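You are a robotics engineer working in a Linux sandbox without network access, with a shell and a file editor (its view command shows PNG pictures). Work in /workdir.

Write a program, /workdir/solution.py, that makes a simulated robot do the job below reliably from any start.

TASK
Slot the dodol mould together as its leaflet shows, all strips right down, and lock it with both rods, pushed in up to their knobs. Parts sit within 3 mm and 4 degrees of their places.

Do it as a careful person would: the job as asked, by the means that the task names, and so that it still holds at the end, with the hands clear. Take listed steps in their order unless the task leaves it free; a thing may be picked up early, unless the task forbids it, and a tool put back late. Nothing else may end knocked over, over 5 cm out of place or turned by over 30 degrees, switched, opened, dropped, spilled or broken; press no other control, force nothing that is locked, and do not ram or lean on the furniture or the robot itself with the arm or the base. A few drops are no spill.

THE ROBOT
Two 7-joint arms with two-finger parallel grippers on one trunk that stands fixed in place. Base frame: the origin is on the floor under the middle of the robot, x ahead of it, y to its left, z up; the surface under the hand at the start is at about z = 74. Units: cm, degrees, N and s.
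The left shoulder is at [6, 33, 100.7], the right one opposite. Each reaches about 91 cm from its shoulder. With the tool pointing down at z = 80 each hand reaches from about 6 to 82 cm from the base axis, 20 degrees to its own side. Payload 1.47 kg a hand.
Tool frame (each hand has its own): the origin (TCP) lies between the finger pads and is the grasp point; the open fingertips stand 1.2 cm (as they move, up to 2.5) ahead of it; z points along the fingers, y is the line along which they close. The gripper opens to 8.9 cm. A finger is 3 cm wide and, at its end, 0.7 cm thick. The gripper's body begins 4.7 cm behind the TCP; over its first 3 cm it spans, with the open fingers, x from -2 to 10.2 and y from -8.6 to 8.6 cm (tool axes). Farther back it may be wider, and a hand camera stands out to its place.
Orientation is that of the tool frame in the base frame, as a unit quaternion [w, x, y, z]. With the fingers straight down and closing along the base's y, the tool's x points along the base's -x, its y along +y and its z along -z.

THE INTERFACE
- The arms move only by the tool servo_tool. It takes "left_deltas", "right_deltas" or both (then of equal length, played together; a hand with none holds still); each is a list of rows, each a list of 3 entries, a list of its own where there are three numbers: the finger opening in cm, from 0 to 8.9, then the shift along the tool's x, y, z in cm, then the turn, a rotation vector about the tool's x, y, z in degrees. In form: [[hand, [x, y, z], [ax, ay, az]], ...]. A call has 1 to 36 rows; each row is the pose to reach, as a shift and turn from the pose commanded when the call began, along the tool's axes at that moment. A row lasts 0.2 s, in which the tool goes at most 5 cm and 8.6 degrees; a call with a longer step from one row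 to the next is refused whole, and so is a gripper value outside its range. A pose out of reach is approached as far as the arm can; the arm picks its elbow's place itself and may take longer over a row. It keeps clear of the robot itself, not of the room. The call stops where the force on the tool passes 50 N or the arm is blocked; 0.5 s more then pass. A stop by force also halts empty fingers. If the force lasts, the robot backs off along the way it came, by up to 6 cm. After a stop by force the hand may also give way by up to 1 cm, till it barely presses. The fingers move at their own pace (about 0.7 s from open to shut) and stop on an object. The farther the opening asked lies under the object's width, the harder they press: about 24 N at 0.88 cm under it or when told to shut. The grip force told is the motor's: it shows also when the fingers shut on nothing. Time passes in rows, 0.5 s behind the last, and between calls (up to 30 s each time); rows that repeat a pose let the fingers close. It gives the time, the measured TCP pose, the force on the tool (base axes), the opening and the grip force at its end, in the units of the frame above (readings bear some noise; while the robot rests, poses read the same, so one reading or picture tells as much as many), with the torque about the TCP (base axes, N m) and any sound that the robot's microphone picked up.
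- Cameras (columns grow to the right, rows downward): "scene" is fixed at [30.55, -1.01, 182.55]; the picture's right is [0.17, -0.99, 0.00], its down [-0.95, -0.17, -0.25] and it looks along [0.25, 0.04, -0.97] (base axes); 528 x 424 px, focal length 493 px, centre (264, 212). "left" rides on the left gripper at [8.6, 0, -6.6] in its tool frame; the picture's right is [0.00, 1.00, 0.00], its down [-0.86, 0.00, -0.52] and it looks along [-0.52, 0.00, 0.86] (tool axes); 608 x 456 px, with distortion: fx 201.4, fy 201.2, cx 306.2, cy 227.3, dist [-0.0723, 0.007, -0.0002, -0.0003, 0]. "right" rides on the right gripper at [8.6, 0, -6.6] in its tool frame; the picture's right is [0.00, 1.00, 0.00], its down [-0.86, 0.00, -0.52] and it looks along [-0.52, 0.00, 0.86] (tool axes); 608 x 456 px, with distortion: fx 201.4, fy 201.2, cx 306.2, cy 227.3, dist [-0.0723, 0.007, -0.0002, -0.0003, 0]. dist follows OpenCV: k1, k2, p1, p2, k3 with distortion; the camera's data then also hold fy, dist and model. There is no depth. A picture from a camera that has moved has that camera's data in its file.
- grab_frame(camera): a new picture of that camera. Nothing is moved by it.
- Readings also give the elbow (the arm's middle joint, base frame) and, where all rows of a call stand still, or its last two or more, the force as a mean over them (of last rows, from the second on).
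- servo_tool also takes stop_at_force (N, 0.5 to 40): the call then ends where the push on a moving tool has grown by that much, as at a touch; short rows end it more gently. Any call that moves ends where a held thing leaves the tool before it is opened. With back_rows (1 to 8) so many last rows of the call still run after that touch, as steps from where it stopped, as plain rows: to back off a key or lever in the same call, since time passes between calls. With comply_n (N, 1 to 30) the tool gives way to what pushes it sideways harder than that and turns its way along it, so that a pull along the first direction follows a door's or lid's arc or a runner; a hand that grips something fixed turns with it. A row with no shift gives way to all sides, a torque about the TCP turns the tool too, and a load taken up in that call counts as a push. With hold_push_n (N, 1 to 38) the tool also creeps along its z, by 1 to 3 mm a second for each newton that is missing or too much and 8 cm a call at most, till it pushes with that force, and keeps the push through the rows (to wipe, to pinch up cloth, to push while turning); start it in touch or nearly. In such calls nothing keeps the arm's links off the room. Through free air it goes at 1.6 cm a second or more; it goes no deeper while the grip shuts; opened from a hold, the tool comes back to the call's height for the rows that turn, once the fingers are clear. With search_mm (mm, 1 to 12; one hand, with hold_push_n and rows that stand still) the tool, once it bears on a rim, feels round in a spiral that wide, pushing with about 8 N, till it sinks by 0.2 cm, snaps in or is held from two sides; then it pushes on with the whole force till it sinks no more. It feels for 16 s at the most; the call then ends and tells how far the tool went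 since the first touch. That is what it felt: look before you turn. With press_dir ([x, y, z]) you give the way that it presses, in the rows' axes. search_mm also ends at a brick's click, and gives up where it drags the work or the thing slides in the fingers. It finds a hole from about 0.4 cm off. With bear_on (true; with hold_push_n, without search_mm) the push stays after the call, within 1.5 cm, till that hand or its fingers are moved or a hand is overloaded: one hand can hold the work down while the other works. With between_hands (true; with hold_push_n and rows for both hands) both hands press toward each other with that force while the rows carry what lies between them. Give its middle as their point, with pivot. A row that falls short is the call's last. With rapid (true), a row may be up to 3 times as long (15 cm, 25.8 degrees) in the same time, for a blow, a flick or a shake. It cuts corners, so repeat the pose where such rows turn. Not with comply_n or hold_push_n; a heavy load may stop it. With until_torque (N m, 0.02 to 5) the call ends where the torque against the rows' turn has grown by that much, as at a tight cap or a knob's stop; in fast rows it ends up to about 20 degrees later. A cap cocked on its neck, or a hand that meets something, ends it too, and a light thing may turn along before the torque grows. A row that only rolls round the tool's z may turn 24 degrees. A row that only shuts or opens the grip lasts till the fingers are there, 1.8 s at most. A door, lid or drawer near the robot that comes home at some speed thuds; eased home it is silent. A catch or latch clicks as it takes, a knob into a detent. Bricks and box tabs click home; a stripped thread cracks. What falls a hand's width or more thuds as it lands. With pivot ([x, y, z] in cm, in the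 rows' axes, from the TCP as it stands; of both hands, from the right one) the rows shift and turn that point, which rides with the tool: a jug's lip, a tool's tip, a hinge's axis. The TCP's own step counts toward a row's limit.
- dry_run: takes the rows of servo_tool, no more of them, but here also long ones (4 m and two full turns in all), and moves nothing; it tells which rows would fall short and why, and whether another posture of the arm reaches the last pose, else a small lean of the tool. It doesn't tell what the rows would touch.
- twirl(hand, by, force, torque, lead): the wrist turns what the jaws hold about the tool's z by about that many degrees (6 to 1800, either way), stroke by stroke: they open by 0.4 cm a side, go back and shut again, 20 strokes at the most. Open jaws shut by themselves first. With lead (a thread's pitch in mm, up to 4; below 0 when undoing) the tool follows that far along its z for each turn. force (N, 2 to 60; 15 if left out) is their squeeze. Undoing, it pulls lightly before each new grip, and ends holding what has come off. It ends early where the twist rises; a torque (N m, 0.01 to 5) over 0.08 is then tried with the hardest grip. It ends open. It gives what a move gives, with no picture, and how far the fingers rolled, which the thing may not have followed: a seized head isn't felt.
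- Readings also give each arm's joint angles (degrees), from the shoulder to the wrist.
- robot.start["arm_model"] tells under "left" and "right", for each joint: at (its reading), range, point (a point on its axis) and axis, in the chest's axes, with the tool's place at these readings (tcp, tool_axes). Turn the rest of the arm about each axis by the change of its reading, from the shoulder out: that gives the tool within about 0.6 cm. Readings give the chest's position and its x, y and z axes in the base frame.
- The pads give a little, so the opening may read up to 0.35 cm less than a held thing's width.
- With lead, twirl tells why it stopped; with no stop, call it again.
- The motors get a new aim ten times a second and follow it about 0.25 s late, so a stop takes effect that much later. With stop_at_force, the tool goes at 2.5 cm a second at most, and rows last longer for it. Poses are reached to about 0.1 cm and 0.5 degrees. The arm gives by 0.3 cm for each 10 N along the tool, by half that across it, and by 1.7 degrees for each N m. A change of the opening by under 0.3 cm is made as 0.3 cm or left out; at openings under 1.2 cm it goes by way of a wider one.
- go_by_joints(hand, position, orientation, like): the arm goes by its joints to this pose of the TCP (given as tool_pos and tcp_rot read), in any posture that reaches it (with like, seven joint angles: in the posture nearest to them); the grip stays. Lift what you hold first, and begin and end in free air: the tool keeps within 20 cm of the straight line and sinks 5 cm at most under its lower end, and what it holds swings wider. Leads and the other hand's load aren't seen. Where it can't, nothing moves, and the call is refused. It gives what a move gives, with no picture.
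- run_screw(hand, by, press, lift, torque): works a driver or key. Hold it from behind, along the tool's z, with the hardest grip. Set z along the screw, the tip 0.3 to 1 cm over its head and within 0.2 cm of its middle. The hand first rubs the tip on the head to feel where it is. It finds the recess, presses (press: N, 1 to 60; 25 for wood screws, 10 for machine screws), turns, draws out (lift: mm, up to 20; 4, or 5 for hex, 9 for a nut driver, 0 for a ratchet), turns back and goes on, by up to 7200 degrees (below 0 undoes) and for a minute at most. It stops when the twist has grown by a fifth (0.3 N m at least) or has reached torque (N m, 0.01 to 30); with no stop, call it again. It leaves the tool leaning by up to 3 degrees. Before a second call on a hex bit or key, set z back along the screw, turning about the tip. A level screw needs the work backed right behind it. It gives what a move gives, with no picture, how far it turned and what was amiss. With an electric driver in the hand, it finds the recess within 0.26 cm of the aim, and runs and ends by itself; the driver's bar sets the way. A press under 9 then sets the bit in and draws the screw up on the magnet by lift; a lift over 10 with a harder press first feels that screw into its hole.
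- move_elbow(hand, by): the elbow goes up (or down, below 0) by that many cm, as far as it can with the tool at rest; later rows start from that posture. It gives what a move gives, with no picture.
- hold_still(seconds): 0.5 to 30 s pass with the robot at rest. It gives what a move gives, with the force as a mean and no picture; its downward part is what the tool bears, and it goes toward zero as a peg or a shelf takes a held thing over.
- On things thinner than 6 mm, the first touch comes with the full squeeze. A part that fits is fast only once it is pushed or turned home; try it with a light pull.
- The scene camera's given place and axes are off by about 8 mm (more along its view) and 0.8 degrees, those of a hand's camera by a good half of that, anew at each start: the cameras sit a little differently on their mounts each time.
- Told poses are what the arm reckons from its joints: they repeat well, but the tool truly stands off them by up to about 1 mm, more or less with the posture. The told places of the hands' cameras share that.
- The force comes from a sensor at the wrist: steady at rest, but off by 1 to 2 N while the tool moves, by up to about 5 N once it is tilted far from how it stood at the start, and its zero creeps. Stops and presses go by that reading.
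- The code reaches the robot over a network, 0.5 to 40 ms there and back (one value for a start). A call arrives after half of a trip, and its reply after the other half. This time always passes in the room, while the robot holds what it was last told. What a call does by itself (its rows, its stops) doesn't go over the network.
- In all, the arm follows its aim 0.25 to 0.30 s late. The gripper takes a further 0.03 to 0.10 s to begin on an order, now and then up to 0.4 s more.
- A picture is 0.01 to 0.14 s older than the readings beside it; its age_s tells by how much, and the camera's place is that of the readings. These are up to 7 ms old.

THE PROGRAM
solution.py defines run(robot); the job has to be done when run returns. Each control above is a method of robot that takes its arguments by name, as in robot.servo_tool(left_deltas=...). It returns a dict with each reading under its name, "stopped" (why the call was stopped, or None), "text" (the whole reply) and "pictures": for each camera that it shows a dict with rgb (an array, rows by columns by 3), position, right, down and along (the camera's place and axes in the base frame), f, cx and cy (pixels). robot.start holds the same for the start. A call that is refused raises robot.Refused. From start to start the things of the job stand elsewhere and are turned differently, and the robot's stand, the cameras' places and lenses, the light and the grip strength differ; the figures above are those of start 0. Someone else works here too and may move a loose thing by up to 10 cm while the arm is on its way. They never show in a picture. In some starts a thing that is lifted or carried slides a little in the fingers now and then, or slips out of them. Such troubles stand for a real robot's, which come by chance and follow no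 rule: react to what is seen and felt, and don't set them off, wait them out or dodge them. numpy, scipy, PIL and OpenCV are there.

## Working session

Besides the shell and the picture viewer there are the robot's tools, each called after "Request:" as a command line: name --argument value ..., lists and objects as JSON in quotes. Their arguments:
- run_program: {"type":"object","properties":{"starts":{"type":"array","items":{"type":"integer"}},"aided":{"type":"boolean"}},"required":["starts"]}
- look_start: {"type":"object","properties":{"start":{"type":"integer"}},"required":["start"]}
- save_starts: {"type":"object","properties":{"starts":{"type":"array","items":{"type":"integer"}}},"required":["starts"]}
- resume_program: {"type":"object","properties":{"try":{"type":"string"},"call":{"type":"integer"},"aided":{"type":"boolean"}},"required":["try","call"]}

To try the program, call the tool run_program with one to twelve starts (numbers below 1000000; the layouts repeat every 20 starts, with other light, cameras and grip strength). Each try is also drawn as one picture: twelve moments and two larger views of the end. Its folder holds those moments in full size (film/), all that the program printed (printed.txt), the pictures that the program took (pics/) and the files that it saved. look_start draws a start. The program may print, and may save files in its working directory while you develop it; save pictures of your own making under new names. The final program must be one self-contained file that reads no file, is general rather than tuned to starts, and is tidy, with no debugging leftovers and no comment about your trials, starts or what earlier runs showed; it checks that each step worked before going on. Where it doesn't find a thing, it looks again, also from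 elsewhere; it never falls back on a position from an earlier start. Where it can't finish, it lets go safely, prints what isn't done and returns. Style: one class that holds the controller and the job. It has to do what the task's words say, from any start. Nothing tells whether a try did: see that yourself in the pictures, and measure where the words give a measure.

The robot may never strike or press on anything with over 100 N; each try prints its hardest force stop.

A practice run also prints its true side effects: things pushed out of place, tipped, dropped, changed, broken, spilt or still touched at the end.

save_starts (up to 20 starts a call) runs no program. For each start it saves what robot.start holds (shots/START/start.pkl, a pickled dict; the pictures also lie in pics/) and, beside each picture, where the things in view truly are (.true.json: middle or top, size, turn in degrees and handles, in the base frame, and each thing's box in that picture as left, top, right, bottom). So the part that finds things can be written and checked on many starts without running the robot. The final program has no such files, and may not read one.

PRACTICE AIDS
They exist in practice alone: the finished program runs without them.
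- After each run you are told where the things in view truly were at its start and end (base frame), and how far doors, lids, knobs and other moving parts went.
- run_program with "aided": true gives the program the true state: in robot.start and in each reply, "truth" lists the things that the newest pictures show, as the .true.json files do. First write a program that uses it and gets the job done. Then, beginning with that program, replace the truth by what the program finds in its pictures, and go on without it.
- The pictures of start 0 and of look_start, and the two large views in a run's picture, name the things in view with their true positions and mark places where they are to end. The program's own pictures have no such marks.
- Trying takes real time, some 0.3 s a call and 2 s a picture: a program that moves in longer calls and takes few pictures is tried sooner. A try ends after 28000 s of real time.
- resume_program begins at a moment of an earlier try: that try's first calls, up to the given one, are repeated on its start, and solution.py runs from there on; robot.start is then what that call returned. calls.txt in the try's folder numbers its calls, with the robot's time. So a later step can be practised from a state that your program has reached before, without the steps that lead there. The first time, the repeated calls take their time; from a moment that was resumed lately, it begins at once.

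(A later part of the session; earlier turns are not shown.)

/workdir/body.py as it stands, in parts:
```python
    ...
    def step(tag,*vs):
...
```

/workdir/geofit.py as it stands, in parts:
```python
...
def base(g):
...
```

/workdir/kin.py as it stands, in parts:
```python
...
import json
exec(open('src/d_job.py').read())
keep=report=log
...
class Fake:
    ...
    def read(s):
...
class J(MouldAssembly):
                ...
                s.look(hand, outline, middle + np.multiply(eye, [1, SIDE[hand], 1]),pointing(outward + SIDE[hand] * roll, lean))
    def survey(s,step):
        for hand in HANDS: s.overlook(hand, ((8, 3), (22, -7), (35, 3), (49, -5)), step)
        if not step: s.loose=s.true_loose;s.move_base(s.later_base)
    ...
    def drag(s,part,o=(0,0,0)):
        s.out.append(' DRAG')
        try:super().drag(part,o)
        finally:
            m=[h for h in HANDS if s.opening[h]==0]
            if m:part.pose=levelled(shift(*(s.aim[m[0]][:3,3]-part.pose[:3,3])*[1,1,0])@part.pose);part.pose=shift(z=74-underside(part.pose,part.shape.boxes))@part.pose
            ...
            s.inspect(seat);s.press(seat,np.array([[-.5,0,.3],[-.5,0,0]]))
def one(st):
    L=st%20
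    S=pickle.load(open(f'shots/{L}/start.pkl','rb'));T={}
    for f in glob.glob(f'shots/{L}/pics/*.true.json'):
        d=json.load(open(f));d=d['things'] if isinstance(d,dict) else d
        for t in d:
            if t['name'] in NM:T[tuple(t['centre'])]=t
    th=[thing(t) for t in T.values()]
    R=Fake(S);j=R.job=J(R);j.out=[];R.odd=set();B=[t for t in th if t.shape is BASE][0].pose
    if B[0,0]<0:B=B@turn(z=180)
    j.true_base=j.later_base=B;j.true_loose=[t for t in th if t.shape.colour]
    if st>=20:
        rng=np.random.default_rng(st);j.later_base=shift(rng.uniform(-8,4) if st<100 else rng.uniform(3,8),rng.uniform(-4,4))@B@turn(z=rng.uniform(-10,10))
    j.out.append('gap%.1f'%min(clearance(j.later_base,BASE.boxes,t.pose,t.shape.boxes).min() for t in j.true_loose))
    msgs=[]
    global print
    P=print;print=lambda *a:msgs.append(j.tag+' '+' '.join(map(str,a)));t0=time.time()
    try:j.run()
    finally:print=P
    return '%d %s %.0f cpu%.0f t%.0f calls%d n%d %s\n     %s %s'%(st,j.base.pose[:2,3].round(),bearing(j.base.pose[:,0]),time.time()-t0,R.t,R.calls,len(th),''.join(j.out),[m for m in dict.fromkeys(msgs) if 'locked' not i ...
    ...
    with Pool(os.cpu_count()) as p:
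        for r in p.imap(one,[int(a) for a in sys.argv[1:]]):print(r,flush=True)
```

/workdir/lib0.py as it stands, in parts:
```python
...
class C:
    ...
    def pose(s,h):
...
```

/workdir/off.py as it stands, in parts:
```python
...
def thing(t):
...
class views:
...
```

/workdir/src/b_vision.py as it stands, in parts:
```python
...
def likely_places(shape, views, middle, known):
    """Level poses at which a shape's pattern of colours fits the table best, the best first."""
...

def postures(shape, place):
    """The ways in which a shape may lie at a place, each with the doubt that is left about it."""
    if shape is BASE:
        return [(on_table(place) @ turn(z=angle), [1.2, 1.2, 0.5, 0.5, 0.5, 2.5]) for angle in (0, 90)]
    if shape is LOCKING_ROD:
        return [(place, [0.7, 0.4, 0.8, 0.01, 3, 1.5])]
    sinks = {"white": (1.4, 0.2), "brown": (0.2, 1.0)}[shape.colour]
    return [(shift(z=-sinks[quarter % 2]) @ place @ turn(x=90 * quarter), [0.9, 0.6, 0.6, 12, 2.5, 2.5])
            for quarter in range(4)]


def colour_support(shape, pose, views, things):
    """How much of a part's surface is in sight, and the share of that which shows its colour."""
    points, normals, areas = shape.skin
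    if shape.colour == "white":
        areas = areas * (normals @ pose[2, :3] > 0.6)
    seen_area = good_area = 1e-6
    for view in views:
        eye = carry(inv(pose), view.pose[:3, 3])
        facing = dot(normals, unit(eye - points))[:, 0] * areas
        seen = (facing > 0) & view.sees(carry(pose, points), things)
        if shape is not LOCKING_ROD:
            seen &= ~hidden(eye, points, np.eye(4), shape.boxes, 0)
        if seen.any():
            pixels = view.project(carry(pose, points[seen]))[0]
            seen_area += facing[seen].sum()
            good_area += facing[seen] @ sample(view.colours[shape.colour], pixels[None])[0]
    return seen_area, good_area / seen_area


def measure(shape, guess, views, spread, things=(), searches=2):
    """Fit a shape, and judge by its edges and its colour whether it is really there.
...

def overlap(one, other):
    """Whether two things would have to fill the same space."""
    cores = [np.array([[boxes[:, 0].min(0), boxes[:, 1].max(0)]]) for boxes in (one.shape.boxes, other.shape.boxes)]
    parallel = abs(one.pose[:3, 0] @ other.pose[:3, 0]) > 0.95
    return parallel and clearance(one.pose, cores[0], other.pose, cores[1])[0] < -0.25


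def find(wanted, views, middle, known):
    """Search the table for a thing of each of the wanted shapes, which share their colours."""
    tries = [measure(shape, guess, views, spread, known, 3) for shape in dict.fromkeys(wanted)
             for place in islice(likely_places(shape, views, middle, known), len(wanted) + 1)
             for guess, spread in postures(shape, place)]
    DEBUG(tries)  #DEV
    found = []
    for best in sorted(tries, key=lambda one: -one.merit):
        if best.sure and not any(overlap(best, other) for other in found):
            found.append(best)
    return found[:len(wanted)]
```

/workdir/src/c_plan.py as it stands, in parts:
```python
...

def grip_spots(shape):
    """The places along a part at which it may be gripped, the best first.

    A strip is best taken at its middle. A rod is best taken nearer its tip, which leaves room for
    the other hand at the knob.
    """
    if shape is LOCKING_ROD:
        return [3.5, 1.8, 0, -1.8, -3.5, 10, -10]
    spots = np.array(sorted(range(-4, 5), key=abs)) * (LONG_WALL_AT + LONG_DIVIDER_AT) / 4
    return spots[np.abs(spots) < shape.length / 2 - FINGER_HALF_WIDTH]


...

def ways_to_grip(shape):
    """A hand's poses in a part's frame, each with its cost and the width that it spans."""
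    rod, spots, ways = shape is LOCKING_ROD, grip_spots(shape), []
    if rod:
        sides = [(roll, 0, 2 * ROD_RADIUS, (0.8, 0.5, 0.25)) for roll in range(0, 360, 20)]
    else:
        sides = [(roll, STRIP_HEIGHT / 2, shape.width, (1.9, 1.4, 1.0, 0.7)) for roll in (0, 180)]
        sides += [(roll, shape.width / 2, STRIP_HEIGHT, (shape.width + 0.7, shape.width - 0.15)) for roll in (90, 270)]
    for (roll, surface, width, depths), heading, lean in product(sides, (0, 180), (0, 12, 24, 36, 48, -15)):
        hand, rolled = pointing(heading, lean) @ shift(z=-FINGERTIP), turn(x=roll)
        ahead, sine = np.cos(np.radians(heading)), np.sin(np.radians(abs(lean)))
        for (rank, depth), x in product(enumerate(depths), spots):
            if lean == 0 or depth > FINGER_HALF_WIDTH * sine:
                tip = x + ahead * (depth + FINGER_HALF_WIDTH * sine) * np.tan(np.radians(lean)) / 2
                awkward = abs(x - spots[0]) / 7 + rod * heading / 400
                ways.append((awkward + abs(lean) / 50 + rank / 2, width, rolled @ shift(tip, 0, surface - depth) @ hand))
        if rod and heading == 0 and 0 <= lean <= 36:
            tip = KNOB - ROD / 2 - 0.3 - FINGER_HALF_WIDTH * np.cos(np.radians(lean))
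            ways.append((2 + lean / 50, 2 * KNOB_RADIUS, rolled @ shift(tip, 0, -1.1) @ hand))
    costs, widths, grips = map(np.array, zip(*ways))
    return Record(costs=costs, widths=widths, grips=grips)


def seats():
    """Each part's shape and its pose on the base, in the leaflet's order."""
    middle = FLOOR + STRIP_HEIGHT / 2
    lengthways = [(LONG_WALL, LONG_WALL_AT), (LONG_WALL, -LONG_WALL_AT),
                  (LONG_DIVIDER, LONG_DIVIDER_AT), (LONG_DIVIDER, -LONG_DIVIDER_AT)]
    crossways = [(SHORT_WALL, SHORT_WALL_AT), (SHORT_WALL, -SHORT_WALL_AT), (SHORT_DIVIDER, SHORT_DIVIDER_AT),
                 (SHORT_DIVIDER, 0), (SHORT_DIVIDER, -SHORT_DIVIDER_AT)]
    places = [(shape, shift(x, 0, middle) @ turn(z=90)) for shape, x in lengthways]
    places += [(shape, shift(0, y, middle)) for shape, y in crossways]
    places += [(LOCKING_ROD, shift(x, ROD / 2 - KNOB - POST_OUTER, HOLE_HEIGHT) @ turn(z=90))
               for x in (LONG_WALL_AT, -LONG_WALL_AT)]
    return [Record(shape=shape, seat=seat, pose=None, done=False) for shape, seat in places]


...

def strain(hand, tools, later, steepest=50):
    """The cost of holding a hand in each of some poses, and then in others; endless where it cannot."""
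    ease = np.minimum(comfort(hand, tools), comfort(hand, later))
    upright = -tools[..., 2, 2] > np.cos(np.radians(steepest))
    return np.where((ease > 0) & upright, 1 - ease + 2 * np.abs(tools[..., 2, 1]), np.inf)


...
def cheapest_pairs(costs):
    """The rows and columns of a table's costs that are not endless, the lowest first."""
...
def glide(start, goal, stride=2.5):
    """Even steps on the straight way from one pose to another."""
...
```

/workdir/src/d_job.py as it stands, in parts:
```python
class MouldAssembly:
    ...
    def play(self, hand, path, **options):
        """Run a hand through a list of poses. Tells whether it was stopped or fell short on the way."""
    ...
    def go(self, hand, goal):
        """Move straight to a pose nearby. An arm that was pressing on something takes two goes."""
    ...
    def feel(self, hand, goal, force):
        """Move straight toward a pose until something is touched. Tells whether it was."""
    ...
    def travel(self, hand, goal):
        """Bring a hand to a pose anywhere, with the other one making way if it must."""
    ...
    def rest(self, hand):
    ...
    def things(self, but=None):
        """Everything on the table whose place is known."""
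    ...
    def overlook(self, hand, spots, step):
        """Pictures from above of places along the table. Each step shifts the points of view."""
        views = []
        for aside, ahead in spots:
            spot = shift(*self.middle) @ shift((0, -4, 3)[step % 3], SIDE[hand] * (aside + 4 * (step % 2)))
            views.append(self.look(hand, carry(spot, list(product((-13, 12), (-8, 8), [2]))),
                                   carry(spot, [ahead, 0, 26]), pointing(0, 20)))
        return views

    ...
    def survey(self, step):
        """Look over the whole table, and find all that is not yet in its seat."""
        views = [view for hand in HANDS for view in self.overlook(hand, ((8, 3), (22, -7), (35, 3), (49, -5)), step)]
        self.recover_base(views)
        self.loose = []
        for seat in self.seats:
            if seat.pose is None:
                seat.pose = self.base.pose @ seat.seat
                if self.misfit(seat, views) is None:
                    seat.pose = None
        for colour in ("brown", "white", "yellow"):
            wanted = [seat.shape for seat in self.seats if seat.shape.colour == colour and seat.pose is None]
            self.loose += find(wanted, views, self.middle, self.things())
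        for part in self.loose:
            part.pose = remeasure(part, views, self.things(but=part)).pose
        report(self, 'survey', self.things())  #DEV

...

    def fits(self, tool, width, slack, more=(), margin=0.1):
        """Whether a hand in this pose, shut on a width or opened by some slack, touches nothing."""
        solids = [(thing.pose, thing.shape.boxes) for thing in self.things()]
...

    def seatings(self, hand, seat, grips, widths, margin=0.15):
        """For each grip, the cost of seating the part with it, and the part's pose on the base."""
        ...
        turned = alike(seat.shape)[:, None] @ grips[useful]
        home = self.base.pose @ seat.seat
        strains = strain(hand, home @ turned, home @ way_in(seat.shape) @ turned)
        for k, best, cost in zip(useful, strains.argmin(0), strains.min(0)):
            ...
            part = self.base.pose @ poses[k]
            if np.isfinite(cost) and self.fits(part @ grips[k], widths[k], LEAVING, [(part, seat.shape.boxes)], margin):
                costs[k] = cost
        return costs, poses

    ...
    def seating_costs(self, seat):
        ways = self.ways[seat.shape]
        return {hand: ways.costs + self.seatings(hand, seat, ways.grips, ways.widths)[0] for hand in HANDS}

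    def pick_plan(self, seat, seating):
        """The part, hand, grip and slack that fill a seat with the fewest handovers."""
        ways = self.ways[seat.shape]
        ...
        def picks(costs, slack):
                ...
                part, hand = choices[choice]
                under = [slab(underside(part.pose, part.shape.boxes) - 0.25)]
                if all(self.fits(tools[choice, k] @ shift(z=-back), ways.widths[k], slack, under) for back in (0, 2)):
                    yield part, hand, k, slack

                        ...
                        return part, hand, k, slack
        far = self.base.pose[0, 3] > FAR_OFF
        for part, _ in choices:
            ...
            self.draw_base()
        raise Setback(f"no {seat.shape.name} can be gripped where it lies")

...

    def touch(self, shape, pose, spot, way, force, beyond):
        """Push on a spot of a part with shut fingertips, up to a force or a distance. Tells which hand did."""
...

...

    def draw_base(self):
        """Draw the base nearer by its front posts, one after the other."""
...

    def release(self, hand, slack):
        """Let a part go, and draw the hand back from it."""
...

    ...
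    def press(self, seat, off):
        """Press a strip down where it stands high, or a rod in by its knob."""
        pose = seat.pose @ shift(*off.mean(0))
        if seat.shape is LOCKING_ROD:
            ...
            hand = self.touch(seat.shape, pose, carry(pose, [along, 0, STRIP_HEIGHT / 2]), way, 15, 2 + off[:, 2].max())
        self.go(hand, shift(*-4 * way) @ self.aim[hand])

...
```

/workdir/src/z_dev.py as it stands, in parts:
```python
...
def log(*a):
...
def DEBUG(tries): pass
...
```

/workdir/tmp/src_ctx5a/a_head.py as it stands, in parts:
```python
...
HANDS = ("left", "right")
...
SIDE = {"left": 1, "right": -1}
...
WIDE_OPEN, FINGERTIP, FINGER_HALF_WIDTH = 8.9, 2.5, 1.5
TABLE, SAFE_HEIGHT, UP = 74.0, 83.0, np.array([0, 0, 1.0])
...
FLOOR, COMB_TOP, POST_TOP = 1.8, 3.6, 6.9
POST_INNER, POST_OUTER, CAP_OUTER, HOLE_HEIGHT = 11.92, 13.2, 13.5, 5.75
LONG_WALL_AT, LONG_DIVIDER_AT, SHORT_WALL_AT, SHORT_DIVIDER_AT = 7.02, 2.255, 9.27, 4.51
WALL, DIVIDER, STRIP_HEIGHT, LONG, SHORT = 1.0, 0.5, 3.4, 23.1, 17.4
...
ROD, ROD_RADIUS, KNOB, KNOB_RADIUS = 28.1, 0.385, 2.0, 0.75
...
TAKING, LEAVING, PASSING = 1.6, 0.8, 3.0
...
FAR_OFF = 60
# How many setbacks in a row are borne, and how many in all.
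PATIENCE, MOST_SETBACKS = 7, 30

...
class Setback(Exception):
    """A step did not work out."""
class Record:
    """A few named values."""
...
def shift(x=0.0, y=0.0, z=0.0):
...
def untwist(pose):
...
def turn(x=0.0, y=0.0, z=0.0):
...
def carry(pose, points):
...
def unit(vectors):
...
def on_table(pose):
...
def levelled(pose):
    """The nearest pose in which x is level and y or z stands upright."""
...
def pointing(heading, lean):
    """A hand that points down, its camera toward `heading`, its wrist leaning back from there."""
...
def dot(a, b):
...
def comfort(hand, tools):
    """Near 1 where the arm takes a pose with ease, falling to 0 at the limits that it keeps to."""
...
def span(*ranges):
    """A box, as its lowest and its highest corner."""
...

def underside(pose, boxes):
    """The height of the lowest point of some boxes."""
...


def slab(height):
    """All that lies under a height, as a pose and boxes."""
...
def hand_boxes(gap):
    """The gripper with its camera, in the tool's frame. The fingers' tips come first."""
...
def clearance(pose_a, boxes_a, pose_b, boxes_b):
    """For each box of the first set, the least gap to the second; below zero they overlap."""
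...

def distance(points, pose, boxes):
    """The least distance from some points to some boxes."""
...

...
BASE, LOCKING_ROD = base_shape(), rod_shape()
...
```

```bash
cd /workdir; cp -r src tmp/src_ctx5b; python3 - <<'EOF'
def sub(path, old, new, count=1):
    s = open(path).read()
    assert s.count(old) >= 1, (path, old)
    open(path, 'w').write(s.replace(old, new, count))
def between(path, a, b, new):
    s = open(path).read(); i = s.index(a); j = s.index(b, i)
    open(path, 'w').write(s[:i] + new + s[j:])

sub('src/a_head.py', 'PATIENCE, MOST_SETBACKS = 7, 30', 'PATIENCE, MOST_SETBACKS = 10, 40')
sub('src/a_head.py', '''def underside(pose, boxes):''', '''def hull(boxes):
    return np.array([[boxes[:, 0].min(0), boxes[:, 1].max(0)]])


def underside(pose, boxes):''')
sub('src/a_head.py', '''def distance(points, pose, boxes):''', '''def gap_to(things, pose, boxes):
    """The least gap from some boxes to some things."""
    return min([clearance(pose, boxes, thing.pose, thing.shape.boxes).min() for thing in things] + [np.inf])


def distance(points, pose, boxes):''')

# vision
between('src/b_vision.py', 'def postures(', 'def colour_support', '''def postures(shape, place, rolls):
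    """The ways in which a shape may lie at a place, each with the doubt that is left about it."""
    if shape is BASE:
        return [(on_table(place) @ turn(z=angle), [1.2, 1.2, 0.5, 0.5, 0.5, 2.5]) for angle in (0, 90)]
    if shape is LOCKING_ROD:
        return [(place, [0.7, 0.4, 0.8, 0.01, 3, 1.5])]
    upright, flat = {"white": (1.4, 0.2), "brown": (0.2, 1.0)}[shape.colour]
    sinks = np.interp(np.abs(np.sin(np.radians(rolls))), (0, 1), (upright, flat))
    return [(shift(z=-sink) @ place @ turn(x=roll), [0.9, 0.6, 0.6, 12, 2.5, 2.5]) for roll, sink in zip(rolls, sinks)]


''')
between('src/b_vision.py', 'def overlap(', '    DEBUG(tries)', '''def overlap(one, other):
    """Whether two things would have to fill the same space. Crossed strips may pass through each other's notches."""
    if other.shape is BASE:
        return gap_to([other], one.pose, one.shape.boxes) < -0.6
    parallel = abs(one.pose[:3, 0] @ other.pose[:3, 0]) > 0.95
    return parallel and clearance(one.pose, hull(one.shape.boxes), other.pose, hull(other.shape.boxes))[0] < -0.25


def find(wanted, views, middle, known, thorough=False):
    """Search the table for a thing of each of the wanted shapes, which share their colours."""
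    rolls, spare = (np.arange(0, 360, 45), 3) if thorough else (np.arange(0, 360, 90), 1)
    tries = [measure(shape, guess, views, spread, known, 3) for shape in dict.fromkeys(wanted)
             for place in islice(likely_places(shape, views, middle, known), len(wanted) + spare)
             for guess, spread in postures(shape, place, rolls)]
''')
sub('src/b_vision.py', 'for other in found):', 'for other in known[:1] + found):')

# planning
between('src/c_plan.py', 'def grip_spots(', '    if rod:\n', '''def ways_to_grip(shape):
    """A hand's poses in a part's frame, each with its cost and the width that it spans.

    A strip is best taken at its middle. A rod is best taken nearer its tip, with the camera that
    way too, which leaves room for the other hand at the knob.
    """
    rod, ways = shape is LOCKING_ROD, []
''')
sub('src/c_plan.py', '''for roll in range(0, 360, 20)]
    else:''', '''for roll in range(0, 360, 20)]
        spots = [3.5, 1.8, 0, -1.8, -3.5, 10, -10]
    else:''')
sub('src/c_plan.py', '''for roll in (90, 270)]
''', '''for roll in (90, 270)]
        spots = [x for x in np.array([0, 1, -1, 2, -2, 3, -3, 4, -4]) * (LONG_WALL_AT + LONG_DIVIDER_AT) / 4
                 if abs(x) < shape.length / 2 - FINGER_HALF_WIDTH]
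''')
sub('src/c_plan.py', '''def seats():''', '''def fits(tool, width, slack, solids, margin=0.1):
    """Whether a hand in this pose, shut on a width or opened by some slack, touches none of the solids."""
    boxes = np.vstack([hand_boxes(width + slack), hand_boxes(width + 0.7)[:2]])
    return all(clearance(tool, boxes, *solid).min() > margin for solid in solids)


def seats():''')

# job
between('src/d_job.py', '    def fits(self', '    def seatings(', '''    def obstacles(self, but=()):
        """The table, what stands behind the work and the things on it, as poses and boxes."""
        solids = [(thing.pose, thing.shape.boxes) for thing in self.things() if thing not in but]
        return [slab(TABLE)] + solids + [(np.eye(4), self.keep_out)]

    def strays(self):
        """The loose parts that lie on the base."""
        over_base = np.array([span((-9, 9), (-POST_OUTER, POST_OUTER), (FLOOR, 30))])
        return [part for part in self.loose if gap_to([part], self.base.pose, over_base) < 0]

    def candidates(self, shape):
        """The parts of a shape that are next in turn: those on the base, else those on which nothing lies."""
        parts = [part for part in self.loose if part.shape is shape]
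        if not parts:
            raise Setback(f"no {shape.name} was found")
        free = [part for part in parts if min(gap_to(self.things(but=part), shift(z=up) @ part.pose, shape.boxes)
                                              for up in (1, 2, 3)) > -0.2]
        return [part for part in self.strays() if part in parts] or free or parts

''')
sub('src/d_job.py', '''        home = self.base.pose @ seat.seat
        strains''', '''        home, solids = self.base.pose @ seat.seat, self.obstacles(but=self.strays())
        strains''')
sub('src/d_job.py', '''self.fits(part @ grips[k], widths[k], LEAVING, [(part, seat.shape.boxes)], margin):''',
    '''fits(part @ grips[k], widths[k], LEAVING, [(part, seat.shape.boxes)] + solids, margin):''')
sub('src/d_job.py', '''        ways = self.ways[seat.shape]
        choices = list(product([part for part in self.loose if part.shape is seat.shape], HANDS))
        if not choices:
            raise Setback(f"no {seat.shape.name} was found")
''', '''        ways, choices = self.ways[seat.shape], list(product(self.candidates(seat.shape), HANDS))
''')
sub('src/d_job.py', '''                under = [slab(underside(part.pose, part.shape.boxes) - 0.25)]
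                if all(self.fits(tools[choice, k] @ shift(z=-back), ways.widths[k], slack, under) for back in (0, 2)):
''', '''                solids = [slab(underside(part.pose, part.shape.boxes) - 0.25)] + self.obstacles()
                if all(fits(tools[choice, k] @ shift(z=-back), ways.widths[k], slack, solids) for back in (0, 2)):
''')
between('src/d_job.py', '        far = self.base.pose[0, 3] > FAR_OFF', '        raise Setback(f"no {seat.shape.name} can be gripped', '''        grippable = any(picks(costs, LEAVING))
        if self.base.pose[0, 3] > FAR_OFF and (grippable or self.failures > 5):
            self.draw_base()
        for part, _ in choices:
            if abs(part.pose[2, 1]) > 0.7 or not grippable:
                self.drag(part)
''')
between('src/d_job.py', '    def touch(self', '    def draw_base(', '''    def touch(self, shape, pose, spot, way, force, beyond, onward=()):
        """Push on a spot of a part with shut fingertips, up to a force or a distance. Tells which hand did.

        The hand is held so that it has room for the onward shifts as well.
        """
        turns = np.array([pointing(heading, lean) for heading in range(0, 360, 15) for lean in (0, 15, 30, 40)])
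        tools = shift(*spot - 5 * way) @ turns @ shift(z=-FINGERTIP)
        awry = 5 * (1 + tools[:, 2, 2]) + np.abs(tools[:, :3, 1] @ pose[:3, 0])
        ending = shift(*5 * way + (onward[-1] if onward else 0))
        for side, k in cheapest_pairs(np.array([strain(hand, tools, ending @ tools) + awry for hand in HANDS])):
            hand, tool, gap = HANDS[side], tools[k], 0
            for _ in range(4):
                gap += clearance(shift(*gap * way) @ tool, hand_boxes(0)[:4], pose, shape.boxes).min()
            near, others = shift(*(gap - 0.4) * way) @ tool, self.obstacles([t for t in self.loose if t.pose is pose])
            if all(fits(shift(*move) @ near, 0, 0, others) for move in [0 * UP, *onward]):
                log('TOUCH', hand, untwist(tool), gap)  #DEV
                self.opening[hand] = 0
                self.travel(hand, tool)
                self.feel(hand, shift(*(gap + beyond) * way) @ tool, force)
                return hand
        raise Setback(f"no hand gets at the {shape.name}")

    def way_out(self, part, obstacle):
        """The shortest slide, along a part and then across it, to where fingers get round it, in small steps.

        It leads away from an obstacle or from what props the part up. Each failure makes it longer.
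        """
        ways, body, others = self.ways[part.shape], hull(part.shape.boxes), self.things(but=part)
        along, top = unit(part.pose[:3, 0] * [1, 1, 0]), part.pose[:3, np.abs(part.pose[2, :3]).argmax()]
        across = np.cross(UP, along)
        slope = (top * np.sign(top[2]) - obstacle) @ across * (part.shape is not LOCKING_ROD)
        level, bed = levelled(part.pose), underside(part.pose, body)
        level = shift(z=bed - underside(level, body)) @ level
        tools, tightest = level @ ways.grips, min(gap_to(others, part.pose, body), 0) - 0.15
        solids = [slab(bed - 0.25)] + self.obstacles(but=[part])
        usable = [k for k in np.flatnonzero(tools[:, 2, 2] < -0.98) if fits(tools[k], ways.widths[k], 0, solids[:2])]
        strokes = (0, 1, 1.5, 2.1, 3, 4, 6, 8, 11, 15)
        slides = product(*[[side * stroke for stroke in strokes for side in (-1, 1)]] * 2)
        for ahead, aside in sorted(set(slides), key=lambda slide: np.hypot(*slide) + 0.1 * np.dot(
                slide, (along[0], across[0])) * np.sign(part.pose[0, 3] - self.middle[0] + 4)):
            astray = abs(slope) > 0.08 and aside * np.sign(slope) < (2 if abs(ahead) < 6 else 0)
            end = ahead * along + aside * across
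            if astray or np.hypot(ahead, aside) < max(1, self.failures - 2) or abs(aside) > 6:
                continue
            if part.pose[0, 3] + end[0] < min(self.middle[0] - 14, part.pose[0, 3]) - 0.5:
                continue
            bends = [np.eye(4), shift(*ahead * along), shift(*end)]
            steps = [step for start, goal in zip(bends, bends[1:]) for step in glide(start, goal, 0.5)]
            if all(gap_to(others, step @ part.pose, body) > tightest for step in steps[::-1]) and any(
                    fits(bends[2] @ tools[k], ways.widths[k], TAKING, solids, 0.05)
                    and max(comfort(hand, bends[2] @ tools[k]) for hand in HANDS) > 0 for k in usable):
                return [step[:3, 3] for step in steps]
        return [across * (np.sign(slope) if abs(slope) > 0.08 else (-1) ** self.failures) * k / 2 for k in range(1, 5)]

    def drag(self, part, obstacle=(0, 0, 0)):
        """Drag a part by its top to where it can be gripped."""
        steps = self.way_out(part, obstacle)
        log('DRAG', part.shape.name, part.pose[:3, 3], steps[-1])  #DEV
        hand = self.touch(part.shape, part.pose, part.pose[:3, 3], -UP, 3, 0.8, steps)
        start = self.aim[hand]
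        self.play(hand, [start] * 2 + [shift(*step) @ start for step in steps], hold_push_n=5)
        self.go(hand, shift(z=4) @ self.aim[hand])
        raise Setback(f"a {part.shape.name} had to be drawn into the open")

''')
sub('src/d_job.py', 'find(wanted, views, self.middle, self.things())', 'find(wanted, views, self.middle, self.things(), thorough=step > 0)')
sub('src/d_job.py', '''            spot = shift(*self.middle) @ shift((0, -4, 3)[step % 3], SIDE[hand] * (aside + 4 * (step % 2)))
''', '''            origin = self.base.pose[:3, 3] if aside < 10 else self.middle
            spot = shift(*origin) @ shift((0, -4, 3)[step % 3], SIDE[hand] * (aside + 4 * (step % 2)))
''')
EOF
grep -n "self.fits" src/d_job.py; sed -n '/    def play/,/return False/p' src/d_job.py | head -5
```

```text
    def play(self, hand, path, **options):
        """Run a hand through a list of poses. Tells whether it was stopped or fell short on the way."""
        for first in range(0, len(path), 21):
            poses = path[first:first + 21]
            if first:
```

```bash
cd /workdir; python3 - <<'EOF'
def sub(path, old, new, count=1):
    s = open(path).read()
    assert s.count(old) >= 1, (path, old)
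    open(path, 'w').write(s.replace(old, new, count))
def between(path, a, b, new):
    s = open(path).read(); i = s.index(a); j = s.index(b, i)
    open(path, 'w').write(s[:i] + new + s[j:])

between('src/d_job.py', '    def touch(self', '    def release(', '''    def touch(self, part, spot, way, force, beyond, onward=((0, 0, 0),)):
        """Push on a spot of a part with shut fingertips, up to a force or a distance. Tells which hand did.

        The hand is held so that it has room for the onward shifts as well.
        """
        turns = np.array([pointing(heading, lean) for heading in range(0, 360, 15) for lean in (0, 15, 30, 40)])
        tools = shift(*spot - 5 * way) @ turns @ shift(z=-FINGERTIP)
        awry = 5 * (1 + tools[:, 2, 2]) + np.abs(tools[:, :3, 1] @ part.pose[:3, 0])
        costs = np.array([strain(hand, tools, shift(*5 * way + onward[-1]) @ tools) + awry for hand in HANDS])
        for side, k in cheapest_pairs(costs):
            hand, tool, gap = HANDS[side], tools[k], 0
            for _ in range(4):
                gap += gap_to([part], shift(*gap * way) @ tool, hand_boxes(0)[:4])
            if all(fits(shift(*(gap - 0.4) * way + step) @ tool, 0, 0, self.obstacles(but=[part])) for step in onward):
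                log('TOUCH', hand, untwist(tool), gap)  #DEV
                self.opening[hand] = 0
                self.travel(hand, tool)
                self.feel(hand, shift(*(gap + beyond) * way) @ tool, force)
                return hand
        raise Setback(f"no hand gets at the {part.shape.name}")

    def way_out(self, part, obstacle):
        """The steps of the shortest slide that ends where fingers get round a part. Failures make it longer."""
        ways, body, others = self.ways[part.shape], hull(part.shape.boxes), self.things(but=part)
        bed, tightest = underside(part.pose, body), min(gap_to(others, part.pose, body), 0) - 0.15
        tools = shift(z=bed - underside(levelled(part.pose), body)) @ levelled(part.pose) @ ways.grips
        solids = [slab(bed - 0.25)] + self.obstacles(but=[part])
        usable = [k for k in np.flatnonzero(tools[:, 2, 2] < -0.98) if fits(tools[k], ways.widths[k], 0, solids[:2])]
        options = slides(part, obstacle, max(1, self.failures - 2), self.middle[0])
        for steps in options:
            if all(gap_to(others, shift(*step) @ part.pose, body) > tightest for step in steps[::-1]):
                there = shift(*steps[-1]) @ tools[usable]
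                reached = np.maximum(*(comfort(hand, there) for hand in HANDS)) > 0
                if any(fits(tool, width, TAKING, solids, 0.05)
                       for tool, width in zip(there[reached], ways.widths[usable][reached])):
                    return steps
        return options[2 * self.failures]

    def drag(self, part, obstacle=(0, 0, 0)):
        """Drag a part by its top to where it can be gripped."""
        steps = self.way_out(part, obstacle)
        log('DRAG', part.shape.name, part.pose[:3, 3], steps[-1])  #DEV
        hand = self.touch(part, part.pose[:3, 3], -UP, 3, 0.8, steps)
        start = self.aim[hand]
        self.play(hand, [start] * 2 + [shift(*step) @ start for step in steps], hold_push_n=5)
        self.go(hand, shift(z=4) @ self.aim[hand])
        raise Setback(f"a {part.shape.name} had to be drawn into the open")

    def draw_base(self):
        """Draw the base nearer by its front posts, one after the other."""
        post = Record(name="base", boxes=np.array([span((-1.09, 1.09), (-0.7, 0.7), (-1, 1))]))
        for y, stroke in ((12.7, 3), (-12.6, 2.6)):
            pose = self.base.pose @ shift(-LONG_WALL_AT, y, HOLE_HEIGHT)
            hand = self.touch(Record(shape=post, pose=pose), pose[:3, 3], -pose[:3, 0], 20, stroke)
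            self.go(hand, shift(*pose[:3, 0]) @ self.aim[hand])
            self.travel(hand, self.rest(hand))
        raise Setback("the base had to be drawn within reach")

''')
between('src/d_job.py', '        pose = seat.pose @ shift(*off.mean(0))', '        self.go(hand, shift(*-4 * way)', '''        part = Record(shape=seat.shape, pose=seat.pose @ shift(*off.mean(0)))
        if seat.shape is LOCKING_ROD:
            way = seat.pose[:3, 0]
            hand = self.touch(part, carry(part.pose, [-ROD / 2, 0, -0.7]), way, 5, 0.4 - off[0, 0])
        else:
            along, way = np.diff(off[:, 2])[0] / (off[:, 2].max() + 0.1) * (seat.shape.length / 2 - 4), -UP
            hand = self.touch(part, carry(part.pose, [along, 0, STRIP_HEIGHT / 2]), way, 15, 2 + off[:, 2].max())
''')
sub('src/c_plan.py', '''def strain(''', '''def slides(part, obstacle, shortest, middle_x):
    """Ways to slide a part, first along and then across itself, each in small steps, the shortest first.

    They lead away from an obstacle or from what props the part up, and not to the table's front edge.
    """
    along, top = unit(part.pose[:3, 0] * [1, 1, 0]), part.pose[:3, np.abs(part.pose[2, :3]).argmax()]
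    across, forward = np.cross(UP, along), middle_x - part.pose[0, 3]
    slope = 0 if part.shape is LOCKING_ROD else (top * np.sign(top[2]) - obstacle) @ across
    strokes, options = (0, 1, -1, 1.5, -1.5, 2.1, -2.1, 3, -3, 4, -4, 6, -6, 8, -8, 11, -11, 15, -15), []
    for ahead, aside in product(strokes, strokes[:13]):
        end, length = ahead * along + aside * across, abs(ahead) + abs(aside)
        downhill = abs(slope) < 0.08 or aside * np.sign(slope) >= (2 if abs(ahead) < 6 else 0)
        if downhill and length >= shortest and forward - end[0] < max(14, forward + 0.5):
            run = np.linspace(0, length, int(2 * length) + 2)[1:, None]
            steps = np.clip(ahead, -run, run) * along + np.sign(aside) * np.maximum(run - abs(ahead), 0) * across
            options.append((length + abs(forward - end[0] - 4) / 10, steps))
    return [steps for _, steps in sorted(options, key=lambda option: option[0])]


def strain(''')

sub('kin.py', '''def one(st):
    L=st%20
''', '''def state(a):
    run,t=a.split(':');V=views(run);i=max(i for i,v in enumerate(V.L) if v['time']<=float(t)+.1)
    return int(run.split('start')[1])%20,V[min(i+1,len(V)-1)].things,V[8].things[0].pose
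def one(st):
    given=None
    if isinstance(st,str): L,given,B0=state(st);st=L
    L=st%20
''')
sub('kin.py', '''    j.out.append('gap''', '''    if given:
        j.true_base=B0;j.later_base=B=given[0].pose;j.true_loose=[]
        for t in given[1:]:
            m=[s for s in j.seats if s.shape is t.shape and np.abs(B@s.seat-t.pose).max()<.01]
            if m:m[0].pose=t.pose;m[0].done=True
            else:j.true_loose.append(t)
    j.out.append('gap''')
sub('kin.py', '[int(a) for a in sys.argv[1:]]', "[a if ':' in a else int(a) for a in sys.argv[1:]]")
between('kin.py', "        s.out.append(' DRAG')", "    def draw_base", '''        t0=time.time();m=s.way_out(part,o)[-1];s.out.append(' DRAG%s %.0fs'%(m[:2].round(1),time.time()-t0));bed=underside(part.pose,part.shape.boxes)
        try:super().drag(part,o)
        except Setback as e:
            if 'drawn' in str(e):part.pose=levelled(shift(*m)@part.pose);part.pose=shift(z=max(bed,74)-underside(part.pose,part.shape.boxes))@part.pose
            raise
''')
sub('kin.py', 'def survey(s,step):', 'def survey(s,step):')
EOF
time python3 kin.py 025_start47:185.8 025_start44:212.9 025_start40:632 025_start40:1238.5 025_start43:487.4 025_start43:801.1 023_start52:582.2 023_start52:783.8 13 4 2>&1 | cut -c1-330
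```

```text
7 [52.  8.] 4 cpu19 t581 calls249 n12 gap-0.1 L(2,0)>R(-3,15)[30,61] L(0,0) L(0,0) L(0,0) R(-0,0) R(0,0) R(0,0) R(0,0) R(0,0) L(4,0)>R(-14,12)[0,12] L(0,0)>R(-15,36)[0,36]
     [] []
4 [65. -1.] 1 cpu16 t602 calls249 n12 gap-0.0 L(-0,0)>R(-5,24)[30,63] L(0,0) L(0,0) R(-5,0) R(-2,0)>L(5,0)[60,30] R(0,0) R(0,0) R(0,0) L(4,0)>R(-14,12)[0,12] L(4,0)>R(-14,12)[0,12]
     [] []
0 [55.  8.] -6 cpu15 t542 calls226 n12 gap0.1 L(-0,0)>R(7,0)[45,45] L(-0,0) L(0,0) R(0,0) L(0,0) R(0,0) R(0,0) L(4,0)>R(-14,12)[0,12] L(4,0)>R(-14,12)[0,12]
     [] []
0 [55.  8.] -6 cpu20 t576 calls231 n12 gap2.6 DRAG[-3.  -0.9] 1s R(-5,0)>L(0,15)[30,61] R(0,15) R(0,0) L(0,0) R(0,0) R(0,0) L(4,0)>R(-14,12)[0,12] L(4,0)>R(-14,12)[0,12]
     ['s3 Setback: a long divider had to be drawn into the open'] []
3 [57. -7.] -6 cpu12 t481 calls197 n12 gap0.5 DRAG[-6.  -0.5] 0s R(-7,0)>L(-0,0)[60,30] R(0,0) R(0,0) R(0,0) L(4,0)>R(-14,12)[0,12] L(4,0)>R(-14,12)[0,12]
     ['s5 Setback: a short wall had to be drawn into the open'] []
3 [57. -7.] -6 cpu11 t441 calls136 n12 gap4.1
     ['s5 Setback: no short wall was found', 's5 Not in place: short wall, short divider, short divider, short divider, rod, rod'] []
12 [56. 13.] 8 cpu14 t546 calls223 n12 gap-0.0 L(-0,0) L(-0,0) DRAG[-0.  -2.1] 0s R(-2,0)>L(5,0)[45,45] L(-0,0) R(-0,0) R(-0,0) L(4,0)>R(-14,12)[0,12] L(4,0)>R(-14,12)[0,12]
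     ['s5 Setback: a short wall had to be drawn into the open'] []
12 [56. 13.] 8 cpu11 t496 calls197 n12 gap4.3 DRAG[-0.  -1.5] 0s R(-0,0)>L(5,15)[60,33] L(-0,0) R(-0,0) R(-0,0) L(4,0)>R(-14,12)[0,12] L(4,0)>R(-14,12)[0,12]
     ['s5 Setback: a short wall had to be drawn into the open'] []
13 [70. -2.] 6 cpu15 t670 calls271 n12 gap4.4 L(-10,24) L(0,0) L(-3,12) L(0,15) R(-5,0) DRAG[ 0.3 -6. ] 0s R(0,0)>L(-5,15)[60,33] R(-0,12) R(-0,12) R(-0,12) L(4,0)>R(-14,12)[0,12] L(4,0)>R(-14,12)[0,12]
     ['s5 Setback: a short wall had to be drawn into the open'] ['s4 R65', 's5 R65']
4 [65. -1.] 1 cpu16 t617 calls255 n12 gap0.3 L(3,15) L(0,0) L(0,0) L(0,0) R(-5,0) R(2,0)>L(-5,0)[60,30] R(0,0) R(0,0) R(0,0) L(4,0)>R(-14,12)[0,12] L(4,0)>R(-14,12)[0,12]
     [] []
real	1m18.550s
user	2m25.750s
sys	0m2.108s
```

```bash
cd /workdir; sed -i 's/forward - end\[0\] < max(14, forward + 0.5)/forward - end[0] < max(18, forward + 0.5)/' src/c_plan.py; python3 kin.py 13 | cut -c1-200; sed -i 's/^INJECT = .*/INJECT = 0/' src/z_dev.py; ./build.sh; for r in 47:185 44:212 43:487 43:623 40:1238; do awk -v t=${r#*:} -v r=$r '/^ *[0-9.]+   pic/ && $1<t {c[n++]=$NF" "$1} END{print r, c[n-8]}' runs/025_start${r%:*}/log.txt; done
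```

```text
13 [70. -2.] 6 cpu15 t670 calls272 n12 gap4.4 L(-10,24) L(0,0) L(-3,12) L(0,15) R(-5,0) DRAG[-2.1 -0.1] 0s R(0,0)>L(-5,15)[60,33] R(-0,12) R(-0,12) R(-0,12) L(4,0)>R(-14,12)[0,12] L(4,0)>R(-14,12)[0,1
     ['s5 Setback: a short wall had to be drawn into the open'] ['s4 R65', 's5 R65']
1759 solution.py
47:185 44 127.5
44:212 64 155.6
43:487 211 437.6
43:623 259 554.3
40:1238 516 1189.0
```

Request:
resume_program --try "025_start47" --call 43

```text
start 47: the program ran to its end; ended at 846 s after 389 calls; force stops 0; side effects: none; picture: runs/026_start47/film.png
truly, at the start (base frame, cm): mould base middle [52.3, 7.7, 77.5], turned -86.0 degrees; long divider middle [51.9, 48.1, 76.9], turned 4.0 degrees; long mould wall middle [52.2, 43.6, 76.9], turned 4.0 degrees; long mould wall middle [52.5, 39.2, 76.9], turned 4.0 degrees; long divider middle [52.8, 35.2, 76.9], turned 4.0 degrees; short divider middle [51.8, -13.7, 76.9], turned -1.0 degrees; short mould wall middle [51.7, -18.3, 76.9], turned -1.0 degrees; short divider middle [51.6, -22.9, 76.9], turned -1.0 degrees; short mould wall middle [51.6, -27.5, 76.9], turned -1.0 degrees; short divider middle [51.5, -32.1, 76.9], turned -1.0 degrees; locking rod middle [53.2, 30.9, 75.6], turned -176.0 degrees; locking rod middle [53.5, 27.2, 75.6], turned -176.0 degrees; mould strip board middle [51.6, -22.9, 75.1], turned -91.0 degrees; mould rod board middle [52.6, 37.7, 75.1], turned -86.0 degrees
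truly, at the end (base frame, cm): mould base middle [52.2, 7.7, 77.5], turned -86.0 degrees; long divider middle [54.5, 7.9, 77.5], turned -86.0 degrees; long mould wall middle [45.3, 7.2, 77.5], turned -86.0 degrees; long mould wall middle [59.3, 8.2, 77.5], turned -86.0 degrees; long divider middle [50.0, 7.5, 77.5], turned -86.0 degrees; short divider middle [51.9, 12.2, 77.5], turned 4.0 degrees; short mould wall middle [51.6, 16.9, 77.5], turned 4.0 degrees; short divider middle [52.3, 7.7, 77.5], turned 4.0 degrees; short mould wall middle [52.9, -1.5, 77.5], turned 4.0 degrees; short divider middle [52.6, 3.3, 77.5], turned 4.0 degrees; locking rod middle [59.4, 7.1, 79.6], turned -86.0 degrees; locking rod middle [45.3, 6.0, 79.6], turned -86.0 degrees; mould rod board middle [52.7, 37.5, 75.1], turned -86.0 degrees; stirrer pan middle [73.0, -51.5, 77.6], turned -90.0 degrees; mould strip board middle [51.6, -23.0, 75.1], turned -91.0 degrees; blue syrup pan middle [74.0, 68.0, 77.7], turned 0.0 degrees
The mould is slotted together and locked.
```

Request:
resume_program --try "025_start44" --call 63

```text
start 44: the program ran to its end; ended at 1221 s after 525 calls; force stops 0; side effects: none; picture: runs/027_start44/film.png
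truly, at the start (base frame, cm): mould base middle [65.2, -1.4, 77.5], turned -89.0 degrees; long divider middle [64.2, 38.0, 76.9], turned -1.0 degrees; long mould wall middle [64.2, 33.5, 76.9], turned -1.0 degrees; long mould wall middle [64.1, 29.0, 76.9], turned -1.0 degrees; long divider middle [64.1, 25.0, 76.9], turned -1.0 degrees; short divider middle [63.6, -22.8, 76.9], turned -1.0 degrees; short mould wall middle [55.1, -17.6, 74.5], turned -180.0 degrees; short divider middle [63.5, -32.0, 76.9], turned -1.0 degrees; short mould wall middle [58.6, -47.5, 75.7], turned 5.0 degrees; short divider middle [63.4, -41.2, 76.9], turned -1.0 degrees; locking rod middle [64.1, 20.7, 75.6], turned 179.0 degrees; locking rod middle [64.1, 17.0, 75.6], turned 179.0 degrees; mould rod board middle [64.1, 27.5, 75.1], turned -91.0 degrees; mould strip board middle [63.5, -32.0, 75.1], turned -91.0 degrees
truly, at the end (base frame, cm): mould base middle [65.3, -1.1, 77.5], turned -90.0 degrees; long divider middle [67.5, -1.1, 77.5], turned -90.0 degrees; long mould wall middle [72.3, -1.0, 77.5], turned 90.0 degrees; long mould wall middle [58.3, -1.1, 77.5], turned -90.0 degrees; long divider middle [63.0, -1.1, 77.5], turned -90.0 degrees; short divider middle [65.3, -1.1, 77.5], turned 0.0 degrees; short mould wall middle [65.3, -10.3, 77.5], turned 0.0 degrees; short divider middle [65.3, 3.4, 77.5], turned 1.0 degrees; short mould wall middle [65.2, 8.1, 77.5], turned 0.0 degrees; short divider middle [65.3, -5.6, 77.5], turned 0.0 degrees; locking rod middle [72.3, -2.2, 79.6], turned -90.0 degrees; locking rod middle [58.3, -2.3, 79.6], turned -90.0 degrees; mould strip board middle [63.5, -32.0, 75.1], turned -91.0 degrees; mould rod board middle [64.0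, 28.7, 75.1], turned -90.0 degrees; blue syrup pan middle [84.0, 58.0, 77.7], turned 0.0 degrees; stirrer pan middle [83.0, -61.5, 77.6], turned -90.0 degrees
Setback: a short wall had to be drawn into the open
Setback: a short wall had to be drawn into the open
Setback: a short wall had to be drawn into the open
Setback: the rod does not go in
The mould is slotted together and locked.
```

Request:
resume_program --try "025_start43" --call 210

```text
start 43: the program ran to its end; ended at 982 s after 297 calls; force stops 0; side effects: none; picture: runs/028_start43/film.png
truly, at the start (base frame, cm): mould base middle [56.8, -7.3, 77.5], turned -96.0 degrees; long divider middle [51.1, 33.2, 76.9], turned 2.0 degrees; long mould wall middle [51.2, 28.7, 76.9], turned 2.0 degrees; long mould wall middle [51.4, 24.2, 76.9], turned 2.0 degrees; long divider middle [51.5, 20.2, 76.9], turned 2.0 degrees; short divider middle [52.0, -27.3, 76.9], turned 0.0 degrees; short mould wall middle [46.4, -51.1, 75.7], turned 176.0 degrees; short divider middle [52.0, -36.5, 76.9], turned 0.0 degrees; short mould wall middle [52.0, -41.1, 76.9], turned 0.0 degrees; short divider middle [52.0, -45.7, 76.9], turned 0.0 degrees; locking rod middle [51.7, 15.9, 75.6], turned -178.0 degrees; locking rod middle [51.8, 12.2, 75.6], turned -178.0 degrees; mould strip board middle [52.0, -36.5, 75.1], turned -90.0 degrees; mould rod board middle [51.4, 22.7, 75.1], turned -88.0 degrees; mould leaflet middle [85.3, -9.4, 87.3], turned -100.0 degrees
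truly, at the end (base frame, cm): mould base middle [56.8, -7.3, 77.5], turned -96.0 degrees; long divider middle [59.0, -7.5, 77.5], turned 84.0 degrees; long mould wall middle [63.8, -8.0, 77.5], turned 84.0 degrees; long mould wall middle [49.8, -6.6, 77.5], turned -96.0 degrees; long divider middle [54.6, -7.1, 77.5], turned 84.0 degrees; short divider middle [56.4, -11.7, 77.5], turned -6.0 degrees; short mould wall middle [55.9, -16.5, 77.5], turned 174.0 degrees; short divider middle [56.8, -7.3, 77.5], turned -6.0 degrees; short mould wall middle [57.7, 1.9, 77.5], turned -6.0 degrees; short divider middle [57.2, -2.8, 77.5], turned -6.0 degrees; locking rod middle [49.7, -7.8, 79.6], turned -96.0 degrees; locking rod middle [63.6, -9.2, 79.6], turned -96.0 degrees; mould strip board middle [52.0, -36.5, 75.1], turned -90.0 degrees; blue syrup pan middle [74.0, 53.0, 77.7], turned 0.0 degrees; mould rod board middle [51.4, 22.7, 75.1], turned -88.0 degrees; stirrer pan middle [73.0, -66.5, 77.6], turned -90.0 degrees
The mould is slotted together and locked.
```

Request:
resume_program --try "025_start40" --call 515

```text
start 40: the program ran to its end; ended at 1951 s after 405 calls; force stops 0; side effects: none; picture: runs/029_start40/film.png
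truly, at the start (base frame, cm): mould base middle [55.4, 7.8, 77.5], turned -96.0 degrees; long divider middle [54.1, 48.4, 76.9], turned -2.0 degrees; long mould wall middle [54.9, 53.0, 74.5], turned 1.0 degrees; long mould wall middle [53.8, 39.4, 76.9], turned -2.0 degrees; long divider middle [53.7, 35.4, 76.9], turned -2.0 degrees; short divider middle [53.6, -13.1, 76.9], turned 6.0 degrees; short mould wall middle [54.1, -17.7, 76.9], turned 6.0 degrees; short divider middle [54.6, -22.2, 76.9], turned 6.0 degrees; short mould wall middle [55.1, -26.8, 76.9], turned 6.0 degrees; short divider middle [55.7, -31.4, 76.9], turned 6.0 degrees; locking rod middle [53.6, 31.1, 75.6], turned 178.0 degrees; locking rod middle [53.5, 27.4, 75.6], turned 178.0 degrees; mould strip board middle [54.6, -22.2, 75.1], turned -84.0 degrees; mould rod board middle [53.8, 37.9, 75.1], turned -92.0 degrees
truly, at the end (base frame, cm): mould base middle [56.0, 11.0, 77.5], turned -96.0 degrees; long divider middle [53.8, 11.2, 77.5], turned 84.0 degrees; long mould wall middle [49.0, 11.7, 77.5], turned -96.0 degrees; long mould wall middle [63.0, 10.3, 77.5], turned -96.0 degrees; long divider middle [58.2, 10.8, 77.5], turned -96.0 degrees; short divider middle [55.5, 6.5, 77.5], turned -6.0 degrees; short mould wall middle [57.0, 20.2, 77.5], turned -6.0 degrees; short divider middle [56.0, 11.0, 77.5], turned -6.0 degrees; short mould wall middle [55.1, 1.8, 77.5], turned -6.0 degrees; short divider middle [56.5, 15.5, 77.5], turned 174.0 degrees; locking rod middle [48.9, 10.6, 79.6], turned -96.0 degrees; locking rod middle [62.9, 9.1, 79.6], turned -96.0 degrees; mould rod board middle [53.9, 38.8, 75.1], turned -93.0 degrees; stirrer pan middle [73.0, -51.5, 77.6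], turned -90.0 degrees; mould strip board middle [54.6, -22.0, 75.1], turned -84.0 degrees; blue syrup pan middle [74.0, 68.0, 77.7], turned 0.0 degrees
Setback: no short divider was found
The mould is slotted together and locked.
```

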